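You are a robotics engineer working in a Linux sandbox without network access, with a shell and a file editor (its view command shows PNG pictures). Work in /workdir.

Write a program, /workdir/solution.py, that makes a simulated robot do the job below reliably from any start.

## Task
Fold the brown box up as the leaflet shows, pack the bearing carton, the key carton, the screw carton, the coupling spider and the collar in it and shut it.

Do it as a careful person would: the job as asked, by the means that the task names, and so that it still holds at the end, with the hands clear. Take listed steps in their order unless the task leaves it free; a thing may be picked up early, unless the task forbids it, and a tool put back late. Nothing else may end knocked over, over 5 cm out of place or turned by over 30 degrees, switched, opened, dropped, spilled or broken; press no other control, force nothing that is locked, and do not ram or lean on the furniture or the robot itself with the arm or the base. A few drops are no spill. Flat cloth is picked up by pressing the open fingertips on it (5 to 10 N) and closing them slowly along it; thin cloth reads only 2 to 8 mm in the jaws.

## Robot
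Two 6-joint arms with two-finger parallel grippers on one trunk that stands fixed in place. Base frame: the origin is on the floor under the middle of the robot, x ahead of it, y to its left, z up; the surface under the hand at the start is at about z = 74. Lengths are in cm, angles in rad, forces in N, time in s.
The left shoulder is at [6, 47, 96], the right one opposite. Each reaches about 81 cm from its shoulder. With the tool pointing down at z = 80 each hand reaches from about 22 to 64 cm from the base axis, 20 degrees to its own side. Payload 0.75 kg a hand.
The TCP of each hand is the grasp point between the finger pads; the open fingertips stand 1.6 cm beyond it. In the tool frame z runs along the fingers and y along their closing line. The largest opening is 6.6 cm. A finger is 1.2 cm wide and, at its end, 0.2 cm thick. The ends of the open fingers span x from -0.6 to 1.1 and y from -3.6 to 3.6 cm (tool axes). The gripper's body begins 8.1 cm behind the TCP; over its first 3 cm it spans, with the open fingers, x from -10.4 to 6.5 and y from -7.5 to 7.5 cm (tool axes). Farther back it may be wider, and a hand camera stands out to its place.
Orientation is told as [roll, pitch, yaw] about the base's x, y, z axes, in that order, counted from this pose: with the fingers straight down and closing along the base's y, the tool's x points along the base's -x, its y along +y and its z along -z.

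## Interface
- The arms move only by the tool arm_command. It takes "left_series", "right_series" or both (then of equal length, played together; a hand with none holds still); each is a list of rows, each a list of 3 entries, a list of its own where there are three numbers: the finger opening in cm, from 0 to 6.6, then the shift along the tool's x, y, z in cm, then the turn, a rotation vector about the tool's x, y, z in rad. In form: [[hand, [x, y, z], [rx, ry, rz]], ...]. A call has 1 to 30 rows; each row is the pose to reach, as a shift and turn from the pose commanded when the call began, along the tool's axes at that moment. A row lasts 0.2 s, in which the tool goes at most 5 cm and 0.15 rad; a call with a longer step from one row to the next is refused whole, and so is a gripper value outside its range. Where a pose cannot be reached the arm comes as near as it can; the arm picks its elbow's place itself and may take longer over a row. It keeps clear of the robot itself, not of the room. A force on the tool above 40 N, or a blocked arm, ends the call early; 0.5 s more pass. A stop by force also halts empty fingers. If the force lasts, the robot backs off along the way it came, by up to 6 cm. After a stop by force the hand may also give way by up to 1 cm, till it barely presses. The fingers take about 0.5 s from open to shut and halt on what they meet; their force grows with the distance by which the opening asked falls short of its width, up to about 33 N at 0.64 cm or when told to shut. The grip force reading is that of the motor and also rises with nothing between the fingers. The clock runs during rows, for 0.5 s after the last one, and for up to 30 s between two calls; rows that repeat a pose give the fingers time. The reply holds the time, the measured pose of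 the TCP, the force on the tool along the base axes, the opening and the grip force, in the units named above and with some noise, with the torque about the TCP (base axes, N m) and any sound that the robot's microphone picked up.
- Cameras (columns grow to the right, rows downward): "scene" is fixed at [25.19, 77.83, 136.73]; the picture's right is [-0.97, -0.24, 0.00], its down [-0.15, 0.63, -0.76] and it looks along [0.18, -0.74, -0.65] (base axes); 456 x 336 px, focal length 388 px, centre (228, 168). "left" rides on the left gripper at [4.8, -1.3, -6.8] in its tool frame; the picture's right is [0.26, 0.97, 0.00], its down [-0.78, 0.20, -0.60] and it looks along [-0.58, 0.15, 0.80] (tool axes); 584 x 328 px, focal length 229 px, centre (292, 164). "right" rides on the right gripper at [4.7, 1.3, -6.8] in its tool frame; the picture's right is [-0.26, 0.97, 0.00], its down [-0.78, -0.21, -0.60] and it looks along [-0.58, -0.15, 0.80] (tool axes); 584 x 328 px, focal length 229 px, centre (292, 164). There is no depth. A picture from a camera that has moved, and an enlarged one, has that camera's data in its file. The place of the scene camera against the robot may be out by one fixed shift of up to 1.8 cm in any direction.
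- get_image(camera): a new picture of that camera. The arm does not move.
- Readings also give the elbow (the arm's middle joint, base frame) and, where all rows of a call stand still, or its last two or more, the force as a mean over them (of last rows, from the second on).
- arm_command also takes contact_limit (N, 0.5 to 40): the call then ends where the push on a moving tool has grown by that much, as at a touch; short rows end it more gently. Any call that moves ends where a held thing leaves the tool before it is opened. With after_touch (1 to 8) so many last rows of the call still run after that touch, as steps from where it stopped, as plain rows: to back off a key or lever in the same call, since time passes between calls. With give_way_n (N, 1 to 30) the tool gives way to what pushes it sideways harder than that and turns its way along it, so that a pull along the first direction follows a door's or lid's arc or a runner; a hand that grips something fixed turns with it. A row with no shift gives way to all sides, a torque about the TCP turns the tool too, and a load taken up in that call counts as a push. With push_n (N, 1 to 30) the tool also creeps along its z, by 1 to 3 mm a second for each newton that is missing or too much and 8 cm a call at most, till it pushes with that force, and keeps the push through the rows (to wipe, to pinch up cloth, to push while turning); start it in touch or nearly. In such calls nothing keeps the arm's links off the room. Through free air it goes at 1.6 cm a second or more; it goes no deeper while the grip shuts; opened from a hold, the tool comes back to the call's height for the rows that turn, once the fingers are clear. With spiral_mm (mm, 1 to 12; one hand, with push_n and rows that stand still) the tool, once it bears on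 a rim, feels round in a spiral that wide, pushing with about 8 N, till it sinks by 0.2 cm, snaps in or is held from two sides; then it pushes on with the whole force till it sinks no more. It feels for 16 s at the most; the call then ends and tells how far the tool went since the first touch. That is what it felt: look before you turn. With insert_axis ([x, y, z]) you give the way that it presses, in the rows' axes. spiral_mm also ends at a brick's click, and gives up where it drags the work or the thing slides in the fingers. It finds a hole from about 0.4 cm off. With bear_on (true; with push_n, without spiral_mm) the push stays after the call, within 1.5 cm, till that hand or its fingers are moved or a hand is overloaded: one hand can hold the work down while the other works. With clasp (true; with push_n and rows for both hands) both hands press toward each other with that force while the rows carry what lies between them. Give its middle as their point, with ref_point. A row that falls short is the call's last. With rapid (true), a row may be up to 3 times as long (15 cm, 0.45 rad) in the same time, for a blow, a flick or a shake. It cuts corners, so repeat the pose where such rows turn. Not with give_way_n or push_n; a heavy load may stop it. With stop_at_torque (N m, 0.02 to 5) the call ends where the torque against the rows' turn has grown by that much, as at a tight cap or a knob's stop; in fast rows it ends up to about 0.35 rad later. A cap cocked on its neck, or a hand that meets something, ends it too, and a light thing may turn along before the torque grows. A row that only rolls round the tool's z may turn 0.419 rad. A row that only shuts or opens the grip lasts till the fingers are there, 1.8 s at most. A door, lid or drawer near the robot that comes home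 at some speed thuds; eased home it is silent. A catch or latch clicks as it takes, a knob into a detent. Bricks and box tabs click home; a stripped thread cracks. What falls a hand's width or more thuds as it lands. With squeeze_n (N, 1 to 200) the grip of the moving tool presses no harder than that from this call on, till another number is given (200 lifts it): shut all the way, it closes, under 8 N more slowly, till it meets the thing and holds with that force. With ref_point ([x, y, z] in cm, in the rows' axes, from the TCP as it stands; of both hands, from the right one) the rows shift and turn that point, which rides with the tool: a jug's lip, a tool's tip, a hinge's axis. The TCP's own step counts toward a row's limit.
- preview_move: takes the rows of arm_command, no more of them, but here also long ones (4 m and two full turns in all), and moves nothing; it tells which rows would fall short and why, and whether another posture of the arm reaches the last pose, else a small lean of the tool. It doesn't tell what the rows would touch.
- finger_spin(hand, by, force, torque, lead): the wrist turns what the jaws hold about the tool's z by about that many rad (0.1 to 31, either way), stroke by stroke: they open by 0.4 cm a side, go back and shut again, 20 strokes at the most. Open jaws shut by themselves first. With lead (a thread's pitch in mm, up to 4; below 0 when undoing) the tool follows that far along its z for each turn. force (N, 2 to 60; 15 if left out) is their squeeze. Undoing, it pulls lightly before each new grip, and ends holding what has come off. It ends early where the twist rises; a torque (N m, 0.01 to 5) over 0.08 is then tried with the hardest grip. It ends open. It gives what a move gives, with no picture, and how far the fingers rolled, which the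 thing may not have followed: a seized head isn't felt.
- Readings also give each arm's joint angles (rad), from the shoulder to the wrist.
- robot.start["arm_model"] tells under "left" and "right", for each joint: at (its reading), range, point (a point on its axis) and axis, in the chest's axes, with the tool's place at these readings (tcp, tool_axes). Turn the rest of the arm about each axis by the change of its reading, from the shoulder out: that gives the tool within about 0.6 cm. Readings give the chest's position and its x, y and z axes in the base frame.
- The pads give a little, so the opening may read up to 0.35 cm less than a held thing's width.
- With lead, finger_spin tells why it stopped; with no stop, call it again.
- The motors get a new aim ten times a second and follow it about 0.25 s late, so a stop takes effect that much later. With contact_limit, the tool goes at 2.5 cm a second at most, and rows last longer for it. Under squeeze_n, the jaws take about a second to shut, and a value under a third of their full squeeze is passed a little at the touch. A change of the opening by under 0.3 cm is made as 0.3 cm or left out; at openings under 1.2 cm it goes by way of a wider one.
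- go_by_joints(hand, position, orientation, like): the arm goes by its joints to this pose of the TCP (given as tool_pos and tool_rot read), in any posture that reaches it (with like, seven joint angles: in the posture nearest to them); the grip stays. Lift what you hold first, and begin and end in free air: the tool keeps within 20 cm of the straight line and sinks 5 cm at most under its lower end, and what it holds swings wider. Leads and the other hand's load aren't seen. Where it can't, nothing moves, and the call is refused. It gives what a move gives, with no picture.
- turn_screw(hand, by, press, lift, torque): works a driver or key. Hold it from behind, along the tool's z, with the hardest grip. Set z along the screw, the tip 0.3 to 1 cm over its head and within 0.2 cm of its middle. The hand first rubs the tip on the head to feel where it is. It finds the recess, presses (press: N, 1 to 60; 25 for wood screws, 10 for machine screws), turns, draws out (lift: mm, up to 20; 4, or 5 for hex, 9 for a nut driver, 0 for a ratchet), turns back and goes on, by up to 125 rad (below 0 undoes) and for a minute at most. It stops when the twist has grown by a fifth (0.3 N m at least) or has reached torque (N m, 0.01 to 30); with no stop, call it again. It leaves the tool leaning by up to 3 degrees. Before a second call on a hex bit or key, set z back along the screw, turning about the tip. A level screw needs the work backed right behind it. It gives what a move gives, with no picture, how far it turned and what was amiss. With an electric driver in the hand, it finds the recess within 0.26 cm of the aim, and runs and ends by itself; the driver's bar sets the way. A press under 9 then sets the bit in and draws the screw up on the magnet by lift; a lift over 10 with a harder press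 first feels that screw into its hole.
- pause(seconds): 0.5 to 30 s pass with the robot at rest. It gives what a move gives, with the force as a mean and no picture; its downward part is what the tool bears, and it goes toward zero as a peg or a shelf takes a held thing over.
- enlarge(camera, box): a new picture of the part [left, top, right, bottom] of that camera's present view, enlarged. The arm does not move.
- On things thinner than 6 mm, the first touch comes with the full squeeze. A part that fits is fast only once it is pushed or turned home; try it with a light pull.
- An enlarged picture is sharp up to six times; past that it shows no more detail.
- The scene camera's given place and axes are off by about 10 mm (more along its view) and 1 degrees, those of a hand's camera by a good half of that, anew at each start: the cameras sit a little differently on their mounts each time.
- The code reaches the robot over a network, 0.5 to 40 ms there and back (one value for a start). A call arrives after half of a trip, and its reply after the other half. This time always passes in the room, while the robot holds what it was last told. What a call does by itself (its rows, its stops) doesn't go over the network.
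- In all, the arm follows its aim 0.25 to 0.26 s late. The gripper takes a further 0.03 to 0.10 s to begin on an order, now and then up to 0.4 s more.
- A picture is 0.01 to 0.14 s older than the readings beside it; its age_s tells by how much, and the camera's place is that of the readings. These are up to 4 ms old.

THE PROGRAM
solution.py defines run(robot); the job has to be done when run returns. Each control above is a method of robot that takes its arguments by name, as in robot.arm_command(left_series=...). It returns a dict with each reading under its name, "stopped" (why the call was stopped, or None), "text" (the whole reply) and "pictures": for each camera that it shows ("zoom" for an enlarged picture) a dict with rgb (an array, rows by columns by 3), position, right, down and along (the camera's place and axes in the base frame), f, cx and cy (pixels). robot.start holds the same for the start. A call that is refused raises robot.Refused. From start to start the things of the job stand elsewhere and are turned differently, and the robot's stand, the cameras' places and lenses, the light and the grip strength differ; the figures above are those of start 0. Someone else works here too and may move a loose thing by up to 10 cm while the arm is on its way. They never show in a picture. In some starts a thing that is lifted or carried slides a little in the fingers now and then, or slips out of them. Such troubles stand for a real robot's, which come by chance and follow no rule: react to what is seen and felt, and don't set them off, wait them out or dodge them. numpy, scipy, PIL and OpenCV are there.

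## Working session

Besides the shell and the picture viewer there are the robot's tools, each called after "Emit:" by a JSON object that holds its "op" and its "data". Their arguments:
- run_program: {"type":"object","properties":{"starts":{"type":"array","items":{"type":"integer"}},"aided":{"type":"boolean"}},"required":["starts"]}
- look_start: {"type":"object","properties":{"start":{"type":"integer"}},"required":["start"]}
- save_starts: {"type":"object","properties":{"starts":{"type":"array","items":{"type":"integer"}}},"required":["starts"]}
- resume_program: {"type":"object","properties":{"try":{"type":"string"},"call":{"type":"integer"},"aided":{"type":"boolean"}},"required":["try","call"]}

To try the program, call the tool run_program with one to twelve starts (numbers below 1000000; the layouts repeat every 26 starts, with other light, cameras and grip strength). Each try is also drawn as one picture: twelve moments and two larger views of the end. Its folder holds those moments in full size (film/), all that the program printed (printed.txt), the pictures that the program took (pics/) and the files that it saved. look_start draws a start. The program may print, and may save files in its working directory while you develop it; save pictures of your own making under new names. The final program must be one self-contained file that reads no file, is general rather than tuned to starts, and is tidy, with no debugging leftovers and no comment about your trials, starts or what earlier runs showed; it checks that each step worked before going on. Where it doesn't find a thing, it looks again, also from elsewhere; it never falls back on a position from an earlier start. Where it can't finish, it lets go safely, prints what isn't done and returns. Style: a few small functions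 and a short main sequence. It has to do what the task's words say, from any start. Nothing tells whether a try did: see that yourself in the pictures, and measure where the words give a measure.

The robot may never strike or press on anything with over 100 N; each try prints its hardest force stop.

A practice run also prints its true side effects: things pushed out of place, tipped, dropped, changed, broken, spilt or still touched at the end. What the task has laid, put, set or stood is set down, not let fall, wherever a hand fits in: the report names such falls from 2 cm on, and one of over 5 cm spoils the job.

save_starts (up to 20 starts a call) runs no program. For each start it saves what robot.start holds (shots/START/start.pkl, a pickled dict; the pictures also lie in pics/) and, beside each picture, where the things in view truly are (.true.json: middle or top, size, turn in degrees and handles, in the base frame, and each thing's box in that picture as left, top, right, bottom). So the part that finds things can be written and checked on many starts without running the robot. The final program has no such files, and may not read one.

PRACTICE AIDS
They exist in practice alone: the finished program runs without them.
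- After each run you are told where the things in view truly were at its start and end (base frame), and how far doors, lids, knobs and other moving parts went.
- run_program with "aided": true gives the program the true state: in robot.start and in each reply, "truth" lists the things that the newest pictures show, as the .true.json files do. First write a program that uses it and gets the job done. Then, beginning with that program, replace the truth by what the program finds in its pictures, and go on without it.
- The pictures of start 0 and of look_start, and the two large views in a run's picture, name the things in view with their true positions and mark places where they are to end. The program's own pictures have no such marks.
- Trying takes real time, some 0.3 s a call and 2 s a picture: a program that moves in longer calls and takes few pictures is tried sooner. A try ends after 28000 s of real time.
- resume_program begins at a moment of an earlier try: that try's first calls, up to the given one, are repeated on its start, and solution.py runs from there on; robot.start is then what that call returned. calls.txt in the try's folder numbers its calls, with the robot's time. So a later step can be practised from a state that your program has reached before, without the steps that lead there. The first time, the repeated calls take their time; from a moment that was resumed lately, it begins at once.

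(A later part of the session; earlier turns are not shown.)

```bash
cd /workdir; cat src/40_crease.py src/50_walls.py src/60_lid.py src/70_pack.py
```

```text
# ------------------------------------------------------------------------------------ creasing

class Crease:
    """Works one panel with the hand open across its hinge, while the other hand pins the box.

    Points and forces are (outward from the hinge, up from the table).
    """

    def __init__(self, rig, box, arm, hinge, outward, length, camera, tilt=12.0):
        self.rig, self.box, self.arm, self.length, self.tilt = rig, box, arm, length, tilt
        self.hinge, self.camera = np.array([*hinge, 0.0]), np.array([*camera, 0.0])
        self.plane = np.array([[*outward, 0.0], UP])

    def outside(self, fold, radius):
        """A point on the panel's outer face."""
        return (radius * np.array([cos(fold), sin(fold)])
                + CARD / 2 * np.array([sin(fold), 1 - cos(fold)]))

    def pose(self, point, roll, width=OPEN, push=(0, 0)):
        """The outer fingertip is at the point, and the hand is rolled in over the hinge."""
        across, square = np.array([[cos(roll), sin(roll)], [sin(roll), -cos(roll)]]) @ self.plane
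        fingers = cos(self.tilt) * square - sin(self.tilt) * self.camera
        camera = cos(self.tilt) * self.camera + sin(self.tilt) * square
        tip = self.hinge + point @ self.plane - width / 2 * across - 0.45 * np.sign(self.tilt) * camera
        return self.box.pose(tip, fingers, camera, width, push @ self.plane)

    def outer_tip(self):
        pose = self.arm.pose()
        tips = pose.tip + 0.45 * np.sign(self.tilt) * pose.axes[:, 0] + np.outer([-0.5, 0.5], pose.width * pose.axes[:, 1])
        return max((self.box.from_base(tips) - self.hinge) @ self.plane.T, key=lambda tip: tip[0])

    def pick_up(self):
        """Lifts the flat panel a little by one fingertip pressed against its edge.

        The other fingertip bears on the card behind the hinge and slides toward it meanwhile,
        so that its friction keeps up the pinch.
        """
        rig, arm, length = self.rig, self.arm, self.length
        width = length + 0.9

        def standing(lift, gap=0.0, push=(-4, -20)):
            return self.pose((length + gap, max(lift, 0)), bearing([width, lift - CARD]), width, push)

        def pinching(fold):
            span = self.outside(fold, length) + [0.1, lift - CARD]
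            pose = self.pose(self.outside(fold, length), bearing(span), np.linalg.norm(span), (-6, -20))
            return pose._replace(width=length - min(0.3 * fold, 1.2))

        rig.hover(arm, standing(-0.4, 0.7))
        rig.land(arm, standing(-0.4, 0.7))
        rig.move(arm, standing(-0.4, 0.7, (0, -1)), standing(-0.4, -0.7, (0, -1)), step=0.3)
        print('   edge at', self.outer_tip(), 'trim', round(arm.trim, 2))
        self.hinge += (self.outer_tip()[0] - length) * self.plane[0]
        rig.move(arm, standing(-0.3))
        ground = self.outer_tip()[1]
        rig.robot.verbose = False
        for lift in np.arange(-0.2, 0.6, 0.08):
            rig.move(arm, standing(lift), wait=0)
            gap = self.outer_tip()[1] - ground
            if gap > 0.03:
                break
        lift -= gap
        print('   lift', round(lift, 2)); rig.robot.verbose = not MOCK
        rig.move(arm, standing(lift))
        rig.move(arm, pinching(0), squeeze_n=24, wait=3)
        rig.move(arm, *map(pinching, (1, 2, 3, 4, *range(6, 43, 3))), wait=8)
        rig.move(arm, self.pose((length + 0.7, 2.0), 10), squeeze_n=200)

    def swing(self, most, force, lean=4):
        """Takes the raised edge on the finger's face, swings the panel over and lets it set."""
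        rig, arm, radius = self.rig, self.arm, self.length - 1.1

        def pose(fold, force=5.0):
            edge, depth = self.outside(fold, self.length), np.interp(fold, [14, 45], [0.9, 1.1])
            roll, width = np.interp(fold, [40, 130], [-4, -lean]), np.interp(fold, [60, 120], [OPEN, 2.5])
            if fold < 80:
                return self.pose(edge - depth * np.array([cos(80), sin(80)]), roll, width, (-force, 0))
            return self.pose(self.outside(fold, radius), roll, width, (-force * sin(fold), force * cos(fold)))

        start = self.pose((self.length + 0.7, 0), -4)
        rig.hover(arm, start)
        rig.land(arm, start)
        rig.move(arm, shifted(start, 0.1 * UP), *map(pose, np.linspace(12, 40, 8)))
        rig.move(arm, *map(pose, np.linspace(45, 90, 8)))
        rig.move(arm, *map(pose, np.linspace(95, most, 8)), pose(most, force))
        rig.robot.pause(seconds=10)
        print('   tip', self.outer_tip(), bearing(self.outer_tip()), rig.robot.news())
        rig.move(arm, *[pose(fold, 0) for fold in np.linspace(most, 80, 6)], self.pose((2, 9), -4), wait=0)


# --------------------------------------------------------------------------------------- walls

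def turn_ear(rig, box, arm, where, end):
    """Takes an ear between the fingers and turns it in, far enough to spring back square."""
    s, start = (1 if where == 'far' else -1), box.folds[f'{where} {end} ear']
    along = np.array([0, 1 if end == 'back' else -1, 0])

    def astride(fold, side, width, camera):
        rising, inward = np.array([s * cos(side), 0, sin(side)]), np.array([-s * sin(side), 0, cos(side)])
        ear = cos(fold) * along + sin(fold) * inward
        tip = [8.15 * s, 0, -0.6] + 8.32 * along + 3.5 * rising + 4.2 * ear
        return box.pose(tip, -UP, camera * ear, width)

    def path(camera):
        turning = [astride(fold, 88, 0, camera) for fold in np.linspace(max(start, 0), 154, 16)]
        return [astride(start, box.folds[where + ' side'], 4.5, camera)._replace(axes=turning[0].axes),
                *turning]

    camera = min((1, -1), key=lambda c: max(abs(arm.joints(pose)[5]) for pose in path(c)))
    first, shut, *poses = path(camera)
    rig.hover(arm, first)
    rig.move(arm, first, shut._replace(width=2), shut, step=1.5, squeeze_n=20, wait=3)
    rig.move(arm, *poses, swing=0.1, wait=20)
    rig.move(arm, *[astride(fold, 87, 2.5 * (fold < 125), camera) for fold in range(145, 84, -15)],
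             swing=0.14, wait=0, squeeze_n=200)
    rig.rise(arm, 9)


def at_front(box, v, z, roll, width, finger, push=NO_PUSH):
    """The hand rolled toward the front wall, with its inner (1) or outer (-1) fingertip at v, z."""
    across = np.array([0, cos(roll), sin(roll)])
    return box.pose([0, v, z] - finger * width / 2 * across, [0, sin(roll), -cos(roll)], [-1, 0, 0], width, push)


def raise_front(rig, box, arm):
    """Slides one finger under the lifted edge and swings the front wall up on it."""
    path = [(-20.0, 0.15), (-18.0, 0.15), (-16.5, 1.8)]
    path += [(-8.65 - 7.3 * cos(angle), 7.3 * sin(angle)) for angle in range(25, 106, 10)]
    poses = [at_front(box, v, z, 45, OPEN, -1) for v, z in path]
    rig.hover(arm, poses[0], 12)
    rig.land(arm, shifted(poses[0], -0.05 * UP))
    for i in range(0, 12, 3):
        rig.move(arm, *poses[i:i + 3], step=1.0)
    rig.move(arm, at_front(box, -13, 6.5, 45, OPEN, -1), at_front(box, -22, 6.5, 45, OPEN, -1))


def roll_front(rig, box, arm):
    """Rolls the inner wall over the ears and pinches it to the front wall."""
    def rolling(fold):
        top, radius = min(0.7 * fold, 75), np.interp(fold, [90, 150], [2.0, 3.9])
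        v = -8.65 + 0.66 * sin(top) + radius * sin(fold) - 0.15 * cos(fold)
        z = 4.96 + 0.66 * cos(top) + radius * cos(fold) + 0.15 * sin(fold)
        roll = np.interp(fold, [30, 140], [45, 0])
        push = 6 * np.array([0, max(cos(fold), 0), -sin(fold)])
        return at_front(box, v, z, roll, 3.5 if fold < 80 else (v + 8.7) / cos(roll), 1, push)

    poses = [at_front(box, -8.65 - 7 * cos(angle), 7 * sin(angle), 45, 3.2, 1) for angle in range(38, 89, 10)]
    rig.move(arm, at_front(box, -18, 5, 45, 3.2, 1))
    rig.move(arm, *poses, step=1.0)
    rig.move(arm, *map(rolling, range(0, 151, 15)))
    for roll in (0, 4, 8, 4, 0, -4, -8, -12, -16, 0):
        rig.move(arm, at_front(box, -8.3, 1.5, roll, 0, 1), wait=2)
        print('   ', roll, [rig.robot.true[k] for k in ('front wall', 'wall top', 'inner wall')])
    rig.move(arm, at_front(box, -8.3, 1.9, 0, 3, 0), wait=4)
    rig.rise(arm, 12)
    rig.robot.get_image(camera=arm.name)
    print(rig.robot.true)
    rig.robot.pause(seconds=20)
    print(rig.robot.true)


# ----------------------------------------------------------------------------------------- lid

def on_lid(angle, reach, depth):
    """A point so far along the lid and under it, when it has swung up from the table by the angle."""
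    wall = min(angle, 90)
    return np.array([0, 8.65 + 4.8 * cos(wall) + reach * cos(angle) - depth * sin(angle),
                     0.15 + 4.8 * sin(wall) + reach * sin(angle) + depth * cos(angle)])


def raise_back(rig, box, arm):
    """Lifts back wall and lid by the rear of a wing, far enough to stay up."""
    def holding(angle, width=0):
        return box.pose(on_lid(angle, 6.0, 2.0) - [7.7, 0, 0], [0, sin(angle / 3), -cos(angle / 3)],
                        [0, 1, 0], width, 3 * np.array([0, cos(angle + 45), sin(angle + 45)]) * (angle > 0))

    rig.hover(arm, holding(0, 3))
    rig.move(arm, holding(0, 3), holding(0), squeeze_n=15, wait=4)
    rig.move(arm, *map(holding, range(5, 71, 5)))
    rig.robot.pause(seconds=5)
    rig.move(arm, holding(55), holding(40), holding(40, 3), squeeze_n=200, wait=3)


def behind_lid(box, angle, force=0.0):
    """One fingertip behind the lid, with the lid's end between the open fingers."""
    lean = np.interp(angle, [40, 90], [50, 33])
    slope, depth = max(angle, 86 - lean), np.interp(angle, [10, 50, 100, 150], [6.5, 4.5, 2.0, 3.5])
    tip = on_lid(angle, 16.4, -0.15) - depth * np.array([0, cos(slope), sin(slope)])
    tip[2] = max(tip[2], 0.5)
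    across = np.array([0, cos(lean), -sin(lean)])
    return box.pose(tip - OPEN / 2 * across, [0, -sin(lean), -cos(lean)], [-1, 0, 0], OPEN, -force * UP)


def spanning(box, front, rear, push=NO_PUSH):
    """The two fingertips at these points, one behind the other along v."""
    across = rear - front
    return box.pose((front + rear) / 2, [0, across[2], -across[1]], [-1, 0, 0], np.linalg.norm(across), push)


def backing(box, angle, gap=0.0):
    """One fingertip on the lid near its hinge and the other behind the back wall."""
    front, v = on_lid(angle, 5.5, -0.15), 8.8 + gap
    return spanning(box, front, np.array([0, v, front[2] - np.sqrt(OPEN ** 2 - (v - front[1]) ** 2)]))


def tucking(box, angle, fold, push=NO_PUSH):
    """One fingertip on the lid near its end and the other on the flap, folded so far."""
    on_flap = on_lid(angle, 16.3 + 3.0 * cos(fold) + 0.15 * sin(fold), 3.0 * sin(fold) - 0.15 * cos(fold))
    return spanning(box, on_flap, on_lid(angle, 13.5, -0.15), push)


# ------------------------------------------------------------------------------------- packing

# The size, the turn after which it looks the same, its place (u, v) and the fingers' line there.
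Part = namedtuple('Part', 'length width height symmetry slot closing')
PARTS = {
    'bearing carton': Part(5.2, 5.2, 1.8, 90, (-2.8, 4.0), (1, 0, 0)),
    'key carton': Part(5.6, 3.6, 1.8, 180, (0.0, -4.0), (1, 0, 0)),
    'screw carton': Part(5.0, 4.0, 2.0, 180, (3.4, 4.0), (1, 0, 0)),
    'coupling spider': Part(4.2, 4.2, 1.6, 15, (-4.9, -2.7), (0, 1, 0)),
    'collar': Part(4.0, 4.0, 1.6, 15, (4.9, -2.7), (0, 1, 0)),
}


def gripping(tip, heading, lean, camera, width):
    """The fingers on both sides of the heading and leaning toward it; camera is 1 for ahead."""
    ahead = np.array([cos(heading), sin(heading), 0])
    y, z = camera * np.cross(ahead, UP), sin(lean) * ahead - cos(lean) * UP
    return Pose(np.array(tip, float), np.c_[np.cross(y, z), y, z], width)


def room_at(point, places):
    """The distance from a point to the nearest of the parts, up to 1.5."""
    gaps = [np.abs((point - [x, y, 0]) @ about_z(np.radians(yaw)))[:2] - np.array(PARTS[name][:2]) / 2
            for name, (x, y, yaw) in places.items()]
    return min([1.5] + [np.linalg.norm(np.maximum(gap, 0)) for gap in gaps])


def best_grip(rig, name, places, ground):
    """The cost, arm and pose of the handiest grip, or None if the part is too far off."""
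    part, (x, y, yaw), choices = PARTS[name], places[name], []
    others = {other: place for other, place in places.items() if other != name}
    for arm, heading, camera in product(rig.arms, yaw + np.arange(0, 360, part.symmetry), (1, -1)):
        for lean in range(0, 17, 4):
            pose = gripping([x, y, ground + 0.45], heading, lean, camera, min(part.width + 2, OPEN))
            if arm.reaches(pose, 0.04) and arm.reaches(shifted(pose, 9 * UP), 0.04):
                room = min(room_at(pose.tip + s * pose.width / 2 * pose.axes[:, 1], others) for s in (1, -1))
                overhang = max((pose.axes @ [-11.2, 0, -11])[0] - 7, 0)
                choices.append((lean + 50 * (1.5 - room) + 10 * overhang, arm, pose))
                break
    return min(choices, key=lambda choice: choice[0], default=None)


def slide_nearer(rig, name, place):
    """Draws a far part into easy reach under the fingertips."""
    top = np.array([*place[:2], TABLE + PARTS[name].height])
    arm = min(rig.arms, key=lambda arm: np.linalg.norm(top - arm.shoulder))
    goal = np.array([50.0, 14.0 * arm.side, top[2]])
    poses = [gripping(top + 0.2 * UP, bearing(top - arm.shoulder), lean, -1, 0) for lean in range(0, 45, 2)]
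    pose = next((pose for pose in poses if arm.reaches(pose, 0.03)), poses[-1])
    push = 5 * unit(goal - top) - 12 * UP
    rig.hover(arm, pose, 6)
    rig.move(arm, shifted(pose, UP), wait=0)
    rig.move(arm, pose, pose._replace(push=-12 * UP), step=0.4)
    rig.move(arm, pose._replace(push=push), shifted(pose, goal - top)._replace(push=push), step=1.0)
    rig.rise(arm, 9)


def put_in(rig, box, arm, name, grip):
    """Lifts the part by this grip and sets it down in its place in the box."""
    part = PARTS[name]
    rig.move(arm, shifted(grip, 2.5 * UP), wait=0)
    rig.move(arm, grip, step=0.7)
    rig.move(arm, grip._replace(width=0), squeeze_n=14, wait=4)
    held = arm.width
    rig.rise(arm, 7.5)
    pitch = np.degrees(np.arcsin(grip.axes[2, 0]))
    tip, across = box.to_base([*part.slot, CARD + 0.45]), bearing(box.axes @ part.closing)
    poses = [gripping(tip, across + side, pitch + more, 1, 0)
             for more in sorted(range(-40, 41, 2), key=abs) for side in (90, -90)]
    pose = next(pose for pose in poses if arm.reaches(pose, 0.03) and arm.reaches(shifted(pose, 7 * UP), 0.03))
    print('   pitch', round(pitch), round(np.degrees(np.arcsin(pose.axes[2, 0]))), 'held', held)
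    rig.hover(arm, pose, 7.5)
    rig.move(arm, pose, step=0.8)
    rig.move(arm, pose._replace(width=held + 0.8), squeeze_n=200, wait=2)
    rig.rise(arm, 9)
```

```bash
cd /workdir; cat dev/h.py dev/t0.py dev/t2.py dev/t4.py dev/t5.py dev/mk.py
```

```text
# ================= dev harness =================
import sys, pickle, base64, traceback, time, inspect
np.set_printoptions(precision=2, suppress=True, linewidth=200)
def F(v,n=1): return ' '.join(f'%.{n}f'%a for a in v)
SHORT={'front wall':'fw','wall top':'wt','inner wall':'iw','back wall':'bw','lid':'lid','flap':'flap','far side':'fs','near side':'ns','far front ear':'ffe','near front ear':'nfe','far back ear':'fbe','near back ear':'nbe','far wing':'fwg','near wing':'nwg'}
class Spy:
    def __init__(s,robot):
        s.r=robot; s.start=robot.start; s.n=0; s.true={}; s.place=None; s.side=1; s.things={}; s.shown={}; s.fresh=set(); s.verbose=True; s.rig=None; s.log=[]; s.tilt=0; s.pics=[]; s.box=None
        s.scene=robot.start.get('pictures',{}).get('scene'); s.note(robot.start)
    def note(s,r):
        th={t['name']:t for t in r.get('truth',[])}; s.things.update(th); s.fresh=set()
        if 'brown box' in th:
            b=th['brown box']; c=np.array(b['centre']); num=0; s.tilt=b['tilt']
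            for n,d in(('back wall',8.65j),('front wall',-8.65j),('left side',-8.15),('right side',8.15)):
                if 'brown box '+n in th: num+=complex(*(np.array(th['brown box '+n]['pivot'])-c)[:2])*np.conj(d)
            y=np.degrees(np.angle(num)) if num else b['yaw']; s.side=1 if abs(y)<90 else -1
            s.place=np.array([c[0],c[1],(y+90)%180-90]); s.fresh.add('floor')
        for k,t in th.items():
            if k.startswith('brown box ') and 'now' in t:
                k=k[10:].replace('lid wing','wing').replace('lid flap','flap').replace('right','far' if s.side>0 else 'near').replace('left','near' if s.side>0 else 'far'); s.true[k]=t['now']; s.fresh.add(k)
    def news(s):
        o=[f'{SHORT[k]}={v:.0f}' for k,v in s.true.items() if abs(v-s.shown.get(k,0))>1.9]
        s.shown.update({k:v for k,v in s.true.items() if abs(v-s.shown.get(k,0))>1.9})
        if s.place is not None and np.abs((s.place-s.shown.get('place',0))*[1,1,.3]).max()>.25: s.shown['place']=s.place; o.append('@'+F(s.place))
        if s.tilt>1: o.append(f'tilt{s.tilt}')
        return ' '.join(o)
    def __getattr__(s,name):
        def call(**k):
            r=getattr(s.r,name)(**k); s.n+=1; s.note(r)
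            if name=='get_image' and k['camera']!='scene' and not MOCK:
                a=s.rig.arms[k['camera']=='right']; fr=inspect.stack(0)[1:]; b=next((f.frame.f_locals['box'] for f in fr if f.frame.f_locals.get('box')),None)
                s.pics.append(dict(n=s.n,hand=a.name,truth=r.get('truth'),pic={k_:v for k_,v in r['pictures'][a.name].items() if k_!='rgb'},arm={k_:v for k_,v in a.__dict__.items() if k_!='aim'},box=b and (b.place.copy(),b.lid_side,dict(b.folds)),true=(s.place,s.side,dict(s.true),set(s.fresh)),by=[f.function for f in fr[1:5]]))
            if name=='arm_command':
                st=[f for f in inspect.stack(0)[1:] if f.function not in('play','move','travel')][0]; o=[]
                for a in s.rig.arms:
                    a.read(r)
                    if a.name+'_series' in k: o.append(f"{a.name[0]} e[{F(a.pose().tip-a.aim.tip)}] F[{F(a.force,0)}] w{a.width:.2f} g{a.grip:.0f}")
                extra=[l[:150] for l in r['text'].split('\n') if not l.startswith(('clock','left_','right_','chest','left joints','right joints','stops so far'))]
                s.log.append((s.n,st.function,[tuple(a.pose()) for a in s.rig.arms],dict(s.true),s.place,s.side))
                if s.verbose and (st.function not in('hover','rise','bear_on_both','land','park') or extra): print(s.n,st.function,*o,s.news(),*extra)
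            return r
        return call
    def zoom(s,P,half=16):
        p=s.scene;d=np.array(P)-p['position'];z=d@p['along'];x=(d@p['right'])/z*p['f']+p['cx'];y=(d@p['down'])/z*p['f']+p['cy'];k=half/z*p['f']
        return s.enlarge(camera='scene',box=[max(0,int(x-k*1.357)),max(0,int(y-k)),min(456,int(x+k*1.357)),min(336,int(y+k))])
def checkpoint(rig,box,tag,**more):
    s=rig.robot; print('CHECKPOINT',tag,s.n)
    if not MOCK: pickle.dump(dict(n=s.n,arms=[{k:(tuple(v) if k=='aim' else v) for k,v in a.__dict__.items()} for a in rig.arms],box=box.__dict__,more=more,spy={k:s.__dict__[k] for k in('true','place','side','shown','things')},scene={k:v for k,v in s.scene.items() if k!='rgb'}),open(f'cp_{tag}.pkl','wb'))
def run(robot):
    global MOCK
    MOCK=robot.__class__.__name__=='Mock'; out=sys.stdout
    if not MOCK: sys.stdout=open('out.txt','w',buffering=1)
    spy=Spy(robot); box=None; st=RESUME and pickle.loads(base64.b64decode(RESUME))
    if st:
        rig=Rig.__new__(Rig); rig.robot=spy; rig.arms=[Arm.__new__(Arm) for _ in 'lr']; rig.heard=''
        for a,d in zip(rig.arms,st['arms']): a.__dict__.update(d); a.aim=Pose(*a.aim)
        box=Box([0,0,0],1); box.__dict__.update(st['box']); spy.__dict__.update(st['spy']); spy.n=st['n']; spy.scene=st['scene']; spy.more=st['more']
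        if MOCK: robot.put(rig.arms)
    else: rig=Rig(spy)
    spy.rig=rig; spy.verbose=not MOCK
    if MOCK: robot.spy=spy
    try: trial(rig,box,spy)
    except Failed as e: print("FAILED",e,[f.name for f in traceback.extract_tb(e.__traceback__)])
    except Exception: print(traceback.format_exc()[-700:])
    finally:
        sys.stdout=out
        if not MOCK: pickle.dump(spy.log,open('log.pkl','wb')); pickle.dump(spy.pics,open('pics.pkl','wb'))
DQ17={'left':[2.68,0.68,-1.18,-6.29,0.96,-2.56],'right':[-0.54,1.23,-2.01,-0.66,3.41,1.63]}
def tlook(rig,box,cam=None):
    s=rig.robot
    if cam: s.get_image(camera=cam)
    if not MOCK: box.place=s.place.copy(); box.folds.update(s.true)
def start17(rig):
    for a in rig.arms: a.offsets=np.radians(DQ17[a.name])*[-a.side,1,1,-a.side,1,-a.side]; a.take_stock(); rig.restate(a)
    return Box([34.8,2,2.45],1)
def park(rig,box,arm):
    s=arm.side*box.lid_side; rig.rise(arm,9); rig.travel({arm:box.pose([0,30 if s>0 else -24,20],[0,0,-1],[0,s,0],OPEN)})
def pick(rig,box,arm,hinge,out,L,cam):
    c=Crease(rig,box,arm,hinge,out,L,cam,10)
    rig.hover(arm,c.pose((L,0),0)); tlook(rig,box,arm.name)
    c.pick_up(); rig.rise(arm,9); tlook(rig,box)
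def trial(rig,box,spy):
    todo=STAGES[STAGES.index(spy.more['stage'])+1:] if box else STAGES
    box=box or start17(rig)
    for st in todo: globals()['s_'+st](rig,box,*rig.arms); checkpoint(rig,box,st,stage=st)
def bring(rig,box,arm,goal,tol=.9):
    for i in range(4):
        tlook(rig,box); e=(box.place-goal)*[1,.5,.2]
        if np.abs(e).max()<tol: break
        drag(rig,box,arm,goal,(0,-2),10,-1)
    tlook(rig,box)
def side(rig,box,back,front,s):
    pick(rig,box,front,(8.15*s,-1),(s,0),4.85,(0,-1)); park(rig,box,front)
    pin(rig,box,back,(-s,3),-36,-1); tlook(rig,box)
    Crease(rig,box,front,(8.15*s,-2),(s,0),4.85,(0,1),-25).swing(141,14)
    park(rig,box,front); park(rig,box,back)
def s_far(rig,box,back,front):
    park(rig,box,back)
    bring(rig,box,front,[34,-8,0]); side(rig,box,back,front,1)
    bring(rig,box,front,[39,-8,0]); tlook(rig,box)
def s_sides(rig,box,back,front):
    side(rig,box,back,front,-1)
    bring(rig,box,front,[34,-5,0]); tlook(rig,box)
    pick(rig,box,front,(0,-14.12),(0,-1),4.38,(-1,0))
    park(rig,box,front)
def s_ears(rig,box,back,front):
    tlook(rig,box,'left')
    hold(rig,box,front,(0,-11.5),25,1); tlook(rig,box)
    for where in('far','near'): turn_ear(rig,box,back,where,'back'); tlook(rig,box)
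    park(rig,box,front); park(rig,box,back); tlook(rig,box,'right')
    hold(rig,box,back,(0,15),-10,-1); tlook(rig,box)
    for where in('far','near'): turn_ear(rig,box,front,where,'front'); tlook(rig,box)
    park(rig,box,front); park(rig,box,back); tlook(rig,box,'left'); tlook(rig,box,'right')
def s_raised(rig,box,back,front):
    pin(rig,box,back,(0,7),-22,-1); tlook(rig,box)
    raise_front(rig,box,front)
def s_front(rig,box,back,front):
    roll_front(rig,box,front)
STAGES=['far','sides','ears',"raised","front"]
def s_again(rig,box,back,front):
    for s in (1,-1):
        if s<0: bring(rig,box,front,[39,-8,0]); park(rig,box,front)
        tlook(rig,box,'right')
        pin(rig,box,back,(-s,3),-36,-1); tlook(rig,box)
        c=Crease(rig,box,front,(8.15*s,-2),(s,0),4.85,(0,1),-25); rig.hover(front,c.pose((5.5,0),-4)); tlook(rig,box,'right'); c.swing(150,24)
        park(rig,box,front); park(rig,box,back)
    bring(rig,box,front,[34,-5,0]); park(rig,box,front)
STAGES=['far','sides','again','ears',"raised","front"]
def s_seat(rig,box,back,front):
    spy=rig.robot
    p=lambda z,f: box.pose([0,-8.15,z],-UP,[0,-1,0],5,-f*UP)
    rig.hover(front,p(5.2,0)); rig.move(front,p(6,0)); 
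    for f in (0,8,16,24): rig.move(front,p(5.1,f),step=.4); print([l for l in rig.heard.split('\n') if 'oint' not in l and not l.startswith(('left_','right_','chest'))])
    rig.rise(front,12); spy.get_image(camera='right'); print(spy.true)
    park(rig,box,front); park(rig,box,back)
def s_picked(rig,box,back,front):
    bring(rig,box,front,[38.5,-10,0]); park(rig,box,front)
    pick(rig,box,back,(7.7,25),(1,0),4.1,(0,1))
    pick(rig,box,back,(0,29.75),(0,1),3.97,(1,0))
    park(rig,box,back); bring(rig,box,front,[38.5,-10,0]); park(rig,box,front)
    pick(rig,box,back,(-7.7,22),(-1,0),4.1,(0,1))
    park(rig,box,back)
def s_wings(rig,box,back,front):
    tlook(rig,box,'left')
    pin(rig,box,front,(0,18.5),36,1); tlook(rig,box)
    for hinge,out,L,cam,tilt,lean in(((7.7,24),(1,0),4.1,(0,-1),-22,4),((-7.7,25),(-1,0),4.1,(0,-1),-18,4),((0,29.75),(0,1),3.97,(1,0),5,20)):
        c=Crease(rig,box,back,hinge,out,L,cam,tilt); c.swing(162,8,lean); tlook(rig,box,'left'); print(rig.robot.true)
    park(rig,box,back); park(rig,box,front)

STAGES+=['seat']
def s_seat(rig,box,back,front):
    spy=rig.robot
    p=lambda z,f: box.pose([0,-8.15,z],-UP,[0,-1,0],5,-f*UP)
    rig.hover(front,p(5.2,0)); rig.move(front,p(6,0)); 
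    for f in (0,4,8,12,16,24): rig.move(front,p(5.1,f),step=.4); print('   ',f, [rig.robot.true[k] for k in ('front wall', 'wall top', 'inner wall')],front.pose().tip[2]-74)
    rig.rise(front,12); spy.get_image(camera='right'); print(spy.true)
    park(rig,box,front); park(rig,box,back)
STAGES+=['placed','wings']
def s_placed(rig,box,back,front):
    bring(rig,box,front,[38.5,-10,0]); park(rig,box,front)
    tlook(rig,box,'left')
    pin(rig,box,front,(0,18.5),36,1); tlook(rig,box)
def s_wings(rig,box,back,front):
    for hinge,out,L,cam,tilt,lean in(((7.7,23),(1,0),4.1,(0,-1),-22,4),((-7.7,24),(-1,0),4.1,(0,-1),-18,4),((0,29.75),(0,1),3.97,(1,0),5,20)):
        c=Crease(rig,box,back,hinge,out,L,cam,tilt)
        rig.move(front,front.aim._replace(push=box.axes@[5*out[0],5*out[1],-22]))
        c.catch(); rig.rise(back,9); tlook(rig,box,'left'); print({k:rig.robot.true[k] for k in('far wing','near wing','flap')})
def s_wings(rig,box,back,front):
    park(rig,box,front)
    pick(rig,box,back,(7.7,23),(1,0),4.1,(0,1))
    pick(rig,box,back,(0,29.75),(0,1),3.97,(1,0))
    pick(rig,box,back,(-7.7,22),(-1,0),4.1,(0,1))
    park(rig,box,back)
STAGES[-1:]=['picked','wings','lid']
def s_picked(rig,box,back,front):
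    park(rig,box,front); bring(rig,box,front,[39,-10,0],.6); park(rig,box,front)
    pick(rig,box,back,(-7.7,22),(-1,0),4.1,(0,1))
    pick(rig,box,back,(0,29.75),(0,1),3.97,(1,0))
    pick(rig,box,back,(7.7,23),(1,0),4.1,(0,1))
    park(rig,box,back); bring(rig,box,front,[39,-10,0],.6); park(rig,box,front)
def s_wings(rig,box,back,front):
    tlook(rig,box,'left')
    pin(rig,box,front,(0,18.5),36,1); tlook(rig,box)
    for hinge,out,L,cam,tilt,lean,most in(((7.7,24),(1,0),4.1,(0,-1),-22,4,150),((-7.7,25),(-1,0),4.1,(0,-1),-18,4,150),((0,29.75),(0,1),3.97,(1,0),5,20,164)):
        c=Crease(rig,box,back,hinge,out,L,cam,tilt); c.swing(most,8,lean); tlook(rig,box,'left'); print(rig.robot.true)
    park(rig,box,back); park(rig,box,front)
def s_lid(rig,box,back,front):
    raise Failed('x')
def s_picked(rig,box,back,front):
    park(rig,box,front); tlook(rig,box,'left')
    pick(rig,box,back,(7.7,23),(1,0),4.1,(0,1)); park(rig,box,back)
    bring(rig,box,front,[39,-10,0],.6); park(rig,box,front)
    pick(rig,box,back,(-7.7,22),(-1,0),4.1,(0,1))
    pick(rig,box,back,(0,29.75),(0,1),3.97,(1,0))
    park(rig,box,back); bring(rig,box,front,[37.8,-10,0],.6); park(rig,box,front)
STAGES[-1:]=['ready','lid']
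def s_ready(rig,box,back,front):
    bring(rig,box,front,[36,-4,0],.6); park(rig,box,front)
    pin(rig,box,front,(0,0),30,1); tlook(rig,box)
def s_lid(rig,box,back,front):
    spy=rig.robot
    p=shifted(behind_lid(box,0),box.axes@[0,1,0])
    rig.hover(back,p); tlook(rig,box,'scene'); print(spy.fresh)
    rig.land(back,p); rig.move(back,p,shifted(p,box.axes@[0,-1.4,0]),step=.3)
    for a in range(0,111,10): rig.move(back,behind_lid(box,a),step=1)
    spy.zoom(box.to_base([0,0,8]),20)
    rig.move(front,shifted(front.aim,box.axes@[0,-6.5,6]),shifted(front.aim,box.axes@[0,-24,8]))
    for a in range(115,181,5): rig.move(back,behind_lid(box,a),step=1)
    rig.move(back,behind_lid(box,180,10)); spy.pause(seconds=12);  spy.zoom(box.to_base([0,0,4]),16); print(spy.true)
    rig.rise(back,12); park(rig,box,back); spy.zoom(box.to_base([0,0,4]),16); print(spy.true)
def s_lid(rig,box,back,front):
    spy=rig.robot
    tlook(rig,box,'scene'); print(spy.fresh)
    lift_lid(rig,box,back)
    p=shifted(behind_lid(box,22),box.axes@[0,3,0])
    rig.hover(back,p,14); rig.move(back,p)
    for a in range(30,111,10): rig.move(back,behind_lid(box,a),step=1)
    spy.zoom(box.to_base([0,0,8]),20); tlook(rig,box,'scene'); print(spy.fresh)
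    rig.move(front,shifted(front.aim,UP),shifted(front.aim,box.axes@[0,-5.5,7]),shifted(front.aim,box.axes@[0,-24,9]))
    for a in range(115,181,5): rig.move(back,behind_lid(box,a),step=1)
    rig.move(back,behind_lid(box,180,10)); spy.pause(seconds=12);  spy.zoom(box.to_base([0,0,4]),16); print(spy.true)
    rig.rise(back,12); park(rig,box,back); spy.zoom(box.to_base([0,0,4]),16); print(spy.true)
STAGES[-1:]=['up','lid']
def s_up(rig,box,back,front):
    spy=rig.robot
    tlook(rig,box,'scene')
    p=shifted(behind_lid(box,0),box.axes@[0,1.5,0])
    rig.hover(back,p,12); rig.land(back,shifted(p,-.05*UP)); rig.move(back,p,shifted(p,box.axes@[0,-2,0]),step=.4)
    for a in [3,6,*range(10,111,10)]:
        rig.move(back,behind_lid(box,a),step=1)
        if a in(20,50,80): tlook(rig,box,'scene'); print(spy.true['back wall'],spy.true['lid'],spy.fresh&{'lid','back wall'})
    spy.zoom(box.to_base([0,0,8]),20); tlook(rig,box,'scene'); print(spy.fresh)
    rig.move(front,shifted(front.aim,UP),shifted(front.aim,box.axes@[0,-5.5,7]),shifted(front.aim,box.axes@[0,-24,9]))
def s_lid(rig,box,back,front):
    spy=rig.robot
    for a in range(115,181,5): rig.move(back,behind_lid(box,a),step=1)
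    rig.move(back,behind_lid(box,180,6)); spy.pause(seconds=12);  spy.zoom(box.to_base([0,0,4]),16); print(spy.true)
    rig.rise(back,12); park(rig,box,back); spy.zoom(box.to_base([0,0,4]),16); print(spy.true)
def s_up(rig,box,back,front):
    spy=rig.robot
    tlook(rig,box,'scene')
    raise_back(rig,box,back)
    p=behind_lid(box,22); q=shifted(p,-10*p.axes[:,2])
    rig.hover(back,q,19); tlook(rig,box,'scene'); rig.move(back,q,p)
    for a in [*range(30,111,10)]:
        rig.move(back,behind_lid(box,a),step=1)
        if a in(30,50,80): tlook(rig,box,'scene'); print(spy.true['back wall'],spy.true['lid'],spy.fresh&{'lid','back wall'})
    spy.zoom(box.to_base([0,0,8]),20); tlook(rig,box,'scene'); print(spy.fresh)
    rig.move(front,shifted(front.aim,UP),shifted(front.aim,box.axes@[0,-5.5,7]),shifted(front.aim,box.axes@[0,-24,9]))
STAGES[-1:]=['up2','lid']
def s_up2(rig,box,back,front):
    spy=rig.robot
    park(rig,box,back)
    pin(rig,box,front,(0,0),30,1); tlook(rig,box)
    p=behind_lid(box,8); q=shifted(p,box.axes@[0,8,0])
    rig.hover(back,q,16); tlook(rig,box,'scene'); rig.move(back,q,p)
    for a in [14,*range(20,111,10)]:
        rig.move(back,behind_lid(box,a),step=1)
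        if a in(30,50,80): tlook(rig,box,'scene'); print(spy.true['back wall'],spy.true['lid'],spy.fresh&{'lid','back wall'})
    spy.zoom(box.to_base([0,0,8]),20); tlook(rig,box,'scene'); print(spy.fresh)
    rig.move(front,shifted(front.aim,UP),shifted(front.aim,box.axes@[0,-5.5,7]),shifted(front.aim,box.axes@[0,-24,9]))
def s_up2(rig,box,back,front):
    spy=rig.robot
    park(rig,box,back); tlook(rig,box)
    g=box.pose([-8.15,-3.5,3.2],[0,sin(38),-cos(38)],[0,1,0],3)
    rig.hover(front,g); rig.move(front,g,g._replace(width=0),wait=4); rig.move(front,g._replace(width=0,push=-6*UP))
    p=behind_lid(box,8); q=shifted(p,box.axes@[0,8,0])
    rig.hover(back,q,16); tlook(rig,box,'scene'); rig.move(back,q,p)
    for a in [14,*range(20,131,10)]:
        rig.move(back,behind_lid(box,a),step=1)
        if a in(80,): tlook(rig,box,'scene'); print(spy.true['back wall'],spy.true['lid'],spy.fresh&{'lid','back wall'})
    spy.zoom(box.to_base([0,0,8]),20); tlook(rig,box,'scene'); print(spy.fresh)
def s_lid(rig,box,back,front):
    spy=rig.robot
    rig.move(back,behind_lid(box,137),step=1)
    g=front.aim._replace(width=3); rig.move(front,shifted(g,0),wait=3); rig.move(front,shifted(g,-4*g.axes[:,2]),shifted(g,box.axes@[0,-18,6]))
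    for a in range(140,181,5): rig.move(back,behind_lid(box,a),step=1)
    rig.move(back,behind_lid(box,180,6)); spy.pause(seconds=12);  spy.zoom(box.to_base([0,0,4]),16); print(spy.true)
    rig.rise(back,12); park(rig,box,back); spy.zoom(box.to_base([0,0,4]),16); print(spy.true)
STAGES=['picked','wings','ready','up','up2','backed','lid']
def s_wings(rig,box,back,front):
    tlook(rig,box,'left')
    pin(rig,box,front,(0,18.5),36,1); tlook(rig,box)
    for hinge,out,L,cam,tilt,lean,most,f in(((7.7,24),(1,0),4.1,(0,-1),-22,4,150,8),((-7.7,25),(-1,0),4.1,(0,-1),-18,4,150,8),((0,29.75),(0,1),3.97,(1,0),5,20,108,6)):
        c=Crease(rig,box,back,hinge,out,L,cam,tilt); c.swing(most,f,lean); tlook(rig,box,'left'); print(rig.robot.true)
    park(rig,box,back); park(rig,box,front)
def s_ready(rig,box,back,front):
    bring(rig,box,front,[36,-8,0],.6); park(rig,box,front); tlook(rig,box)
    g=box.pose([-8.15,-3.5,3.2],[0,sin(38),-cos(38)],[0,1,0],3)
    rig.hover(front,g); rig.move(front,g,g._replace(width=0),wait=4); rig.move(front,g._replace(width=0,push=-6*UP))
def s_up(rig,box,back,front):
    tlook(rig,box,'scene')
    raise_back(rig,box,back); park(rig,box,back)
def s_up2(rig,box,back,front):
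    spy=rig.robot
    p=behind_lid(box,8); q=shifted(p,box.axes@[0,8,0])
    rig.hover(back,q,16); tlook(rig,box,'scene'); rig.move(back,q,p)
    for a in [14,*range(20,131,10)]: rig.move(back,behind_lid(box,a),step=1)
    rig.move(back,behind_lid(box,137),step=1)
def s_backed(rig,box,back,front):
    spy=rig.robot
    g=front.aim._replace(width=3); rig.move(front,shifted(g,0),wait=3); rig.move(front,shifted(g,-4*g.axes[:,2]),shifted(g,box.axes@[0,-18,6]))
    tlook(rig,box,'right')
    for r in(12,8,4,0): rig.move(back,spanning(box,on_lid(145,r+6.5,-.8),on_lid(145,r,-.15)),step=1)
    rig.move(back,backing(box,146,.7),step=1)
    rig.move(back,backing(box,150),step=1)
    spy.zoom(box.to_base([0,0,8]),20)
def s_lid(rig,box,back,front):
    spy=rig.robot
    rig.hover(front,tucking(box,158,50),18); tlook(rig,box,'right'); print(spy.fresh)
    for a,f in((158,50),(158,65),(158,80),(158,95),(160,110),(164,108),(167,106),(170,104)):
        rig.move(front,tucking(box,a,f,np.array([0,6,0])*(f>70)),step=.6)
    spy.zoom(box.to_base([0,-4,5]),12); tlook(rig,box,'right')
    rig.move(front,tucking(box,171,50),step=.6); rig.rise(back,12)
    for a in(174,177,180): rig.move(front,tucking(box,a,50)._replace(push=-8*UP) if a<175 else spanning(box,on_lid(a,15.7,-.15),on_lid(a,13.5,-.15),-10*UP),step=.6)
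    spy.pause(seconds=5); print(spy.true)
    rig.rise(front,14); 
    for i in range(4): spy.pause(seconds=15); tlook(rig,box,'right'); print({k:spy.true[k] for k in spy.fresh if k!='floor'})
    park(rig,box,back); park(rig,box,front); spy.zoom(box.to_base([0,0,4]),16); print(spy.true)
STAGES=['picked','wings','ready','packed']
def s_ready(rig,box,back,front):
    bring(rig,box,front,[33.5,-7,0],.6); park(rig,box,front); tlook(rig,box)
def tparts(rig):
    s=rig.robot
    if MOCK: return s.__dict__.setdefault('pl',{'bearing carton':(59.6,17.3,-93),'key carton':(54.4,9.2,-106),'screw carton':(57,-.6,59),'coupling spider':(59.1,-12.1,162),'collar':(57.5,-25.2,0)})
    s.get_image(camera='scene'); return {k:(*s.things[k]['centre'][:2],s.things[k]['yaw']) for k in PARTS}
def s_packed(rig,box,back,front):
    todo=list(PARTS); spy=rig.robot
    for i in range(9):
        if not todo: break
        pl=tparts(rig); pl={k:pl[k] for k in todo}
        G={k:best_grip(rig,k,pl,TABLE) for k in todo}; k=min(G,key=lambda k:G[k][0] if G[k] else 999); print(k,pl[k],G[k] and (G[k][0],G[k][1].name))
        if not G[k]:
            slide_nearer(rig,k,pl[k])
            if MOCK: spy.pl[k]=(50,14*np.sign(pl[k][1]),pl[k][2])
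        else:
            c,arm,g=G[k]; rig.hover(arm,g,7); spy.get_image(camera=arm.name); put_in(rig,box,arm,k,g); todo.remove(k); spy.get_image(camera=arm.name)
            if not MOCK: t=spy.things[k]; print('   ->',box.from_base(np.array(t['centre'])),t['yaw'],t['tilt'])
        for a in rig.arms: park(rig,box,a)
    spy.zoom(box.to_base([0,0,3]),14)
STAGES+=['up','backed','lid']
def s_up(rig,box,back,front):
    tlook(rig,box,'scene')
    g=box.pose([8.15,-3.5,3.3],[0,sin(32),-cos(32)],[0,1,0],2.4)
    rig.hover(front,g); rig.move(front,g,g._replace(width=0),wait=4); rig.move(front,g._replace(width=0,push=-6*UP))
    raise_back(rig,box,back); rig.rise(back,18)
def s_backed(rig,box,back,front):
    spy=rig.robot
    p=behind_lid(box,16); q=shifted(p,box.axes@[0,7,2])
    rig.hover(back,q,20); tlook(rig,box,'left'); rig.move(back,q,p)
    for a in range(20,101,20): rig.move(back,behind_lid(box,a-10+6*(a==20)),behind_lid(box,a),step=1)
    g=front.aim._replace(width=2.4); rig.move(front,shifted(g,0),wait=3); rig.move(front,shifted(g,-4*g.axes[:,2]),shifted(g,box.axes@[0,-18,6]))
    for a in range(110,141,10): rig.move(back,behind_lid(box,a),step=1)
    for r in(12,8,4,0): rig.move(back,spanning(box,on_lid(145,r+6.5,-.8),on_lid(145,r,-.15)),step=1)
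    tlook(rig,box,'right')
    rig.move(back,backing(box,148,1.2),step=1)
    rig.move(back,backing(box,152,.2),step=1)
def s_lid(rig,box,back,front):
    spy=rig.robot
    rig.hover(front,tucking(box,158,50),18); tlook(rig,box,'right'); print(spy.fresh)
    for a,f,F_ in((158,50,0),(158,65,0),(158,80,3),(158,95,6),(158,110,9),(160,120,10),(164,120,10),(168,115,10),(171,110,10)):
        rig.move(front,tucking(box,a,f,np.array([0,F_,0])),step=.6)
        if a==160: tlook(rig,box,None) if MOCK else spy.get_image(camera='right')
    tlook(rig,box,'right')
    P=lambda a,f: spanning(box,on_lid(a,19.5,-.6),on_lid(a,13.5,-.15),-f*UP)
    rig.move(front,P(172,0),step=.6)
    for a in(175,178,180): rig.move(front,P(a,8),step=.6)
    rig.move(back,shifted(back.aim,box.axes@[0,2,2])); park(rig,box,back)
    spy.pause(seconds=5); print(spy.true)
    rig.rise(front,14); 
    for i in range(4): spy.pause(seconds=15); tlook(rig,box,'scene'); print({k:spy.true[k] for k in ('lid','back wall','flap') if k in spy.fresh})
    park(rig,box,back); park(rig,box,front); spy.zoom(box.to_base([0,0,4]),16); print(spy.true)
def trial(rig,box,spy):
    spy.verbose=False
    box=calibrate(rig); print(box.place,box.lid_side,'true',spy.place,spy.side)
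    for a in rig.arms: print(np.degrees(a.offsets),a.mount[:3],np.degrees(a.mount[3:]))
    checkpoint(rig,box,'cal')
    back,front=rig.arms[::box.lid_side]
    for i in range(4):
        look(rig,box); print('   err',MOCK or box.place-spy.place)
        goal=np.array([34,-8,0])
        if np.abs((box.place-goal)*[1,.5,.2]).max()<.9: break
        drag(rig,box,goal); print('trim',[round(float(a.trim),2) for a in rig.arms])
"""mk.py experiment [run-prefix checkpoint]"""
import sys,glob,base64,pickle
src=''.join(open(f).read() for f in sorted(glob.glob('/workdir/src/*.py')))
if len(sys.argv)>1:
    res=None
    if len(sys.argv)>3:
        f=sorted(glob.glob(f'/workdir/runs/{sys.argv[2]}*/cp_{sys.argv[3]}.pkl'))[-1]; res=base64.b64encode(open(f,'rb').read()); print('resume',f.split('/')[-2],'call',pickle.load(open(f,'rb'))['n'])
    src+=open('/workdir/dev/h.py').read()+f'RESUME={res!r}\n'+open('/workdir/dev/t0.py').read()+open(f'/workdir/dev/{sys.argv[1]}.py').read()
open('/workdir/solution.py','w').write(src.rstrip('\n')+'\n')
```

```bash
cd /workdir; cat dev/mock.py dev/v.py dev/lay.py dev/show.py; cat o
```

```text
"""kinematic dry run of solution.py"""
import sys,pickle,runpy,inspect; sys.path.insert(0,'/workdir/dev')
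from lib0 import *
from geo import gripper,cloud,cKDTree
CL={w:cloud(gripper(w),1.) for w in range(8)}
from lay import load
COLS={'bearing carton':(30,70,160),'key carton':(40,120,65),'screw carton':(215,110,40),'coupling spider':(200,45,40),'collar':(45,43,48)}
class Mock:
    def __init__(s,n):
        s.start=pickle.load(open(f'/workdir/shots/{n}/start.pkl','rb'));s.start['truth']=[];s.q={h:joints(s.start,h) for h in SIDE};s.w={h:6.6 for h in SIDE}
        th=load(n);b=th['brown box'];s.box=g['Box']([*b['centre'][:2],(b['yaw']+90)%180-90],1 if abs(b['yaw'])<90 else -1)
        th.setdefault('coupling spider',dict(centre=[57,-3,74.8],yaw=0,size=[4.4,4.4,1.6]))
        s.parts={k:[np.array(th[k]['centre']),th[k]['yaw'],np.array(th[k]['size'])] for k in COLS}
    def put(s,arms):
        for a in arms: s.q[a.name]=ik(a.name,*a.told)
    def state(s):
        r=dict(s.start);r['text']='clock'
        for h in SIDE:
            p,R=fk(h,s.q[h]);g=-SIDE[h];r[h+'_tool_pos']=p;r[h+'_tool_rot']=to_rpy(R);r[h+'_joint angles']=np.insert(s.q[h]*[g,1,1,g,1,g],2,0);r[h+'_width']=s.w[h]
        return r
    def arm_command(s,**k):
        for h in SIDE:
            if h+'_series' in k:
                P=fk(h,s.q[h]);P_w=s.w[h];w,d,a=k[h+'_series'][-1];s.q[h]=iknear(h,P[0]+P[1]@d,P[1]@rv(a),s.q[h]);s.w[h]=w;Q=fk(h,s.q[h])
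                for v in s.parts.values():
                    t=P[0]+P[1]@TIP;e=t-v[0]
                    if w<.1 and np.hypot(*e[:2])<1.6 and e[2]<1.7:
                        m=Q[0]+Q[1]@TIP-t
                        if P_w>1: s.w[h]=v[2][1];v[0]=v[0]+m;v[1]+=np.degrees(lg(Q[1]@P[1].T)[2])
                        else: v[0]=v[0]+m*[1,1,0]
                    elif np.hypot(*e[:2])<1.6: v[0][2]=min(v[0][2],74.3+v[2][2]/2)
        return s.state()
    def pause(s,**k): return s.state()
    enlarge=go_by_joints=pause
    def get_image(s,camera):
        if camera=='scene': return {'text':''}
        import cv2
        p=dict(s.start['pictures'][camera]);a,A=fk(camera,joints(s.start,camera));b,B=fk(camera,s.q[camera])
        for k in('right','down','along'): p[k]=B@A.T@p[k]
        p['position']=b+B@A.T@(p['position']-a);M=np.c_[p['right'],p['down'],p['along']]
        fr=inspect.stack(0)[1:]
        if not any(f.function=='calibrate' for f in fr): s.box=next((f.frame.f_locals['box'] for f in fr if f.frame.f_locals.get('box')),s.box)
        im=np.zeros((328,584,3),np.uint8);im[:]=(108,116,126)
        def fill(P,c):
            d=(P-p['position'])@M;x=d[:,:2]/np.maximum(d[:,2:],.5)*p['f']+[p['cx']-.5,p['cy']-.5];big=np.zeros((984,1752),np.uint8)
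            cv2.fillConvexPoly(layer,cv2.convexHull(((x*3+1)*16).astype(np.int32)),c,shift=4)
        layer=cv2.resize(im,None,fx=3,fy=3)
        for P in np.split(s.box.to_base(s.box.folded(g['CORNERS'])),g['CORNER_SPLITS']): fill(P,(200,170,122))
        for k,(c,yaw,size) in s.parts.items():
            o=np.array([[1,1],[1,-1],[-1,-1],[-1,1]]) if 'carton' in k else np.c_[np.cos(np.arange(24)/3.82),np.sin(np.arange(24)/3.82)]
            fill(np.array([[*x,z] for x in o for z in(-1,1)])*size/2@rz(np.radians(yaw)).T+c,COLS[k])
        for P in gripper(s.w[camera])[:2]: fill(P@B.T+b,(25,25,25))
        p['rgb']=cv2.resize(layer,(584,328),interpolation=cv2.INTER_AREA);return {'text':'','pictures':{camera:p}}
g=runpy.run_path('/workdir/solution.py');play=g['Rig'].play
def check(rig,paths,**k):
    worst=[99,99,9,99,0]
    for a in rig.arms: a.trim=0
    for i in range(max(map(len,paths.values()))):
        C=[]
        for a in rig.arms:
            p=paths[a][min(i,len(paths[a])-1)] if a in paths else a.aim;c=CL[int(round(max(0,p.width)))];C.append((c-TIP)@p.axes.T+p.tip)
            if a in paths:
                worst[0]=min(worst[0],np.maximum(C[-1][:,0]-18,C[-1][:,2]-83.3).min());worst[3]=min(worst[3],C[-1][c[:,2]<-7,2].min()-74);q=a.joints(p)-a.offsets;worst[2]=min(worst[2],q[4]);worst[4]=max(worst[4],q[1])
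        worst[1]=min(worst[1],cKDTree(C[0]).query(C[1][::2],distance_upper_bound=5)[0].min())
    if worst[0]<1.2 or worst[1]<2 or worst[2]<.22 or worst[3]<1.2 or worst[4]>1.12: print('call',rig.robot.n+1,[f.function for f in inspect.stack(0)[1:6] if f.function not in('play','move','travel')][:2],'platform %.1f hands %.1f q5 %.2f body z %.1f q2 %.2f'%tuple(worst))
    return play(rig,paths,**k)
g['Rig'].play=check
g['run'](Mock(int(sys.argv[1])))
"""offline access to the final code"""
import sys,glob,pickle,time,json; sys.path.insert(0,'/workdir/dev')
from PIL import Image
from an import sheet
_f='/tmp/final_src.py'; open(_f,'w').write(''.join(open(f).read() for f in sorted(glob.glob('/workdir/src/*.py')))); exec(compile(open(_f).read(),_f,'exec'))
np.set_printoptions(precision=2, suppress=True, linewidth=200)
def draw(box,v,label=''):
    im=(255*(v.rgb/255)**.75).astype(np.uint8); im[v.hidden]=im[v.hidden]//2+np.uint8([50,0,50])
    n,p,_=v.outline(box,[box.to_base(box.folded(f)) for f in EDGES])
    for P,c in((v.edges,(255,255,0)),(p,(255,0,0))):
        x=np.round(P).astype(int); x=x[(x>=0).all(1)&(x<v.shape[::-1]).all(1)]; im[x[:,1],x[:,0]]=c
    im=np.ascontiguousarray(im); cv2.putText(im,label,(4,320),0,.5,(0,255,0),1); return im
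import sys,json,glob; sys.path.insert(0,'/workdir/dev')
from an import *
def load(n):
    th={}
    for f in glob.glob(f'/workdir/shots/{n}/pics/*.true.json'):
        d=json.load(open(f))
        for t in (d if isinstance(d,list) else d['things']): th[t['name']]=t
    return th
COL={'bearing carton':(0,60,220),'key carton':(0,150,0),'screw carton':(240,120,0),'coupling spider':(220,0,0),'collar':(0,0,0)}
if __name__=='__main__':
  ims=[]
  for n in range(26):
    th=load(n);im=np.full((130,220,3),255,np.uint8);k=2
    px=lambda P:np.round(np.c_[(55-np.array(P)[:,1])*k,(78-np.array(P)[:,0])*k]*8).astype(np.int32)
    b=th['brown box'];R=rv([0,0,np.radians(b['yaw'])])[:2,:2]
    cv2.fillPoly(im,[px(OUT@R.T+b['centre'][:2])],(200,170,120),cv2.LINE_AA,3)
    cv2.polylines(im,[px(OUT+[37.5,-10])],True,(120,120,120),1,cv2.LINE_AA,3)
    for s in(1,-1):
        a=np.linspace(0,6.3,90);cv2.polylines(im,[px(np.c_[6+60*np.cos(a),47*s+60*np.sin(a)])],False,(180,200,255),1,cv2.LINE_AA,3)
    for name,c in COL.items():
        if name not in th: print(n,'no',name);continue
        t=th[name];R=rv([0,0,np.radians(t['yaw'])])[:2,:2];cv2.fillPoly(im,[px(np.array([[1,1],[1,-1],[-1,-1],[-1,1]])*t['size'][:2]/2@R.T+t['centre'][:2])],c,cv2.LINE_AA,3)
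    cv2.line(im,(0,116),(220,116),(0,0,0));cv2.rectangle(im,(0,0),(219,129),(0,0,0));cv2.putText(im,str(n),(3,14),0,.5,(0,0,0));ims.append(im)
  sheet(ims,6)
import sys; sys.path.insert(0,'/workdir/dev')
from an import *
import glob
d=sorted(glob.glob('/workdir/runs/*'))[-1] if sys.argv[1]=='-' else sorted(glob.glob('/workdir/runs/'+sys.argv[1]+'*'))[-1]
fs=[f for f in sorted(glob.glob(d+'/pics/*.png')) if '/000_' not in f and any(k in f.split('/')[-1] for k in sys.argv[2].split(','))]
fs=eval('fs['+sys.argv[3]+']') if ':' in sys.argv[3] else [fs[int(i)] for i in sys.argv[3].split(',')]
ims=[]
for f in fs:
    im=np.array(Image.open(f).convert('RGB'));im=((im/255.)**.75*255).astype(np.uint8)
    if im.shape[1]>456 and any('zoom' in g or 'scene' in g for g in fs): im=np.ascontiguousarray(im[:,64:520])
    cv2.putText(im,f.split('/')[-1][:-4],(4,14),0,.5,(255,255,0),1);ims.append(im)
sheet(ims,int(sys.argv[4]) if len(sys.argv)>4 else 4,scale=float(sys.argv[5]) if len(sys.argv)>5 else .75)
#!/bin/sh
cut -c1-${2:-200} $(ls -d runs/${1:-}* | tail -1)/out.txt
```

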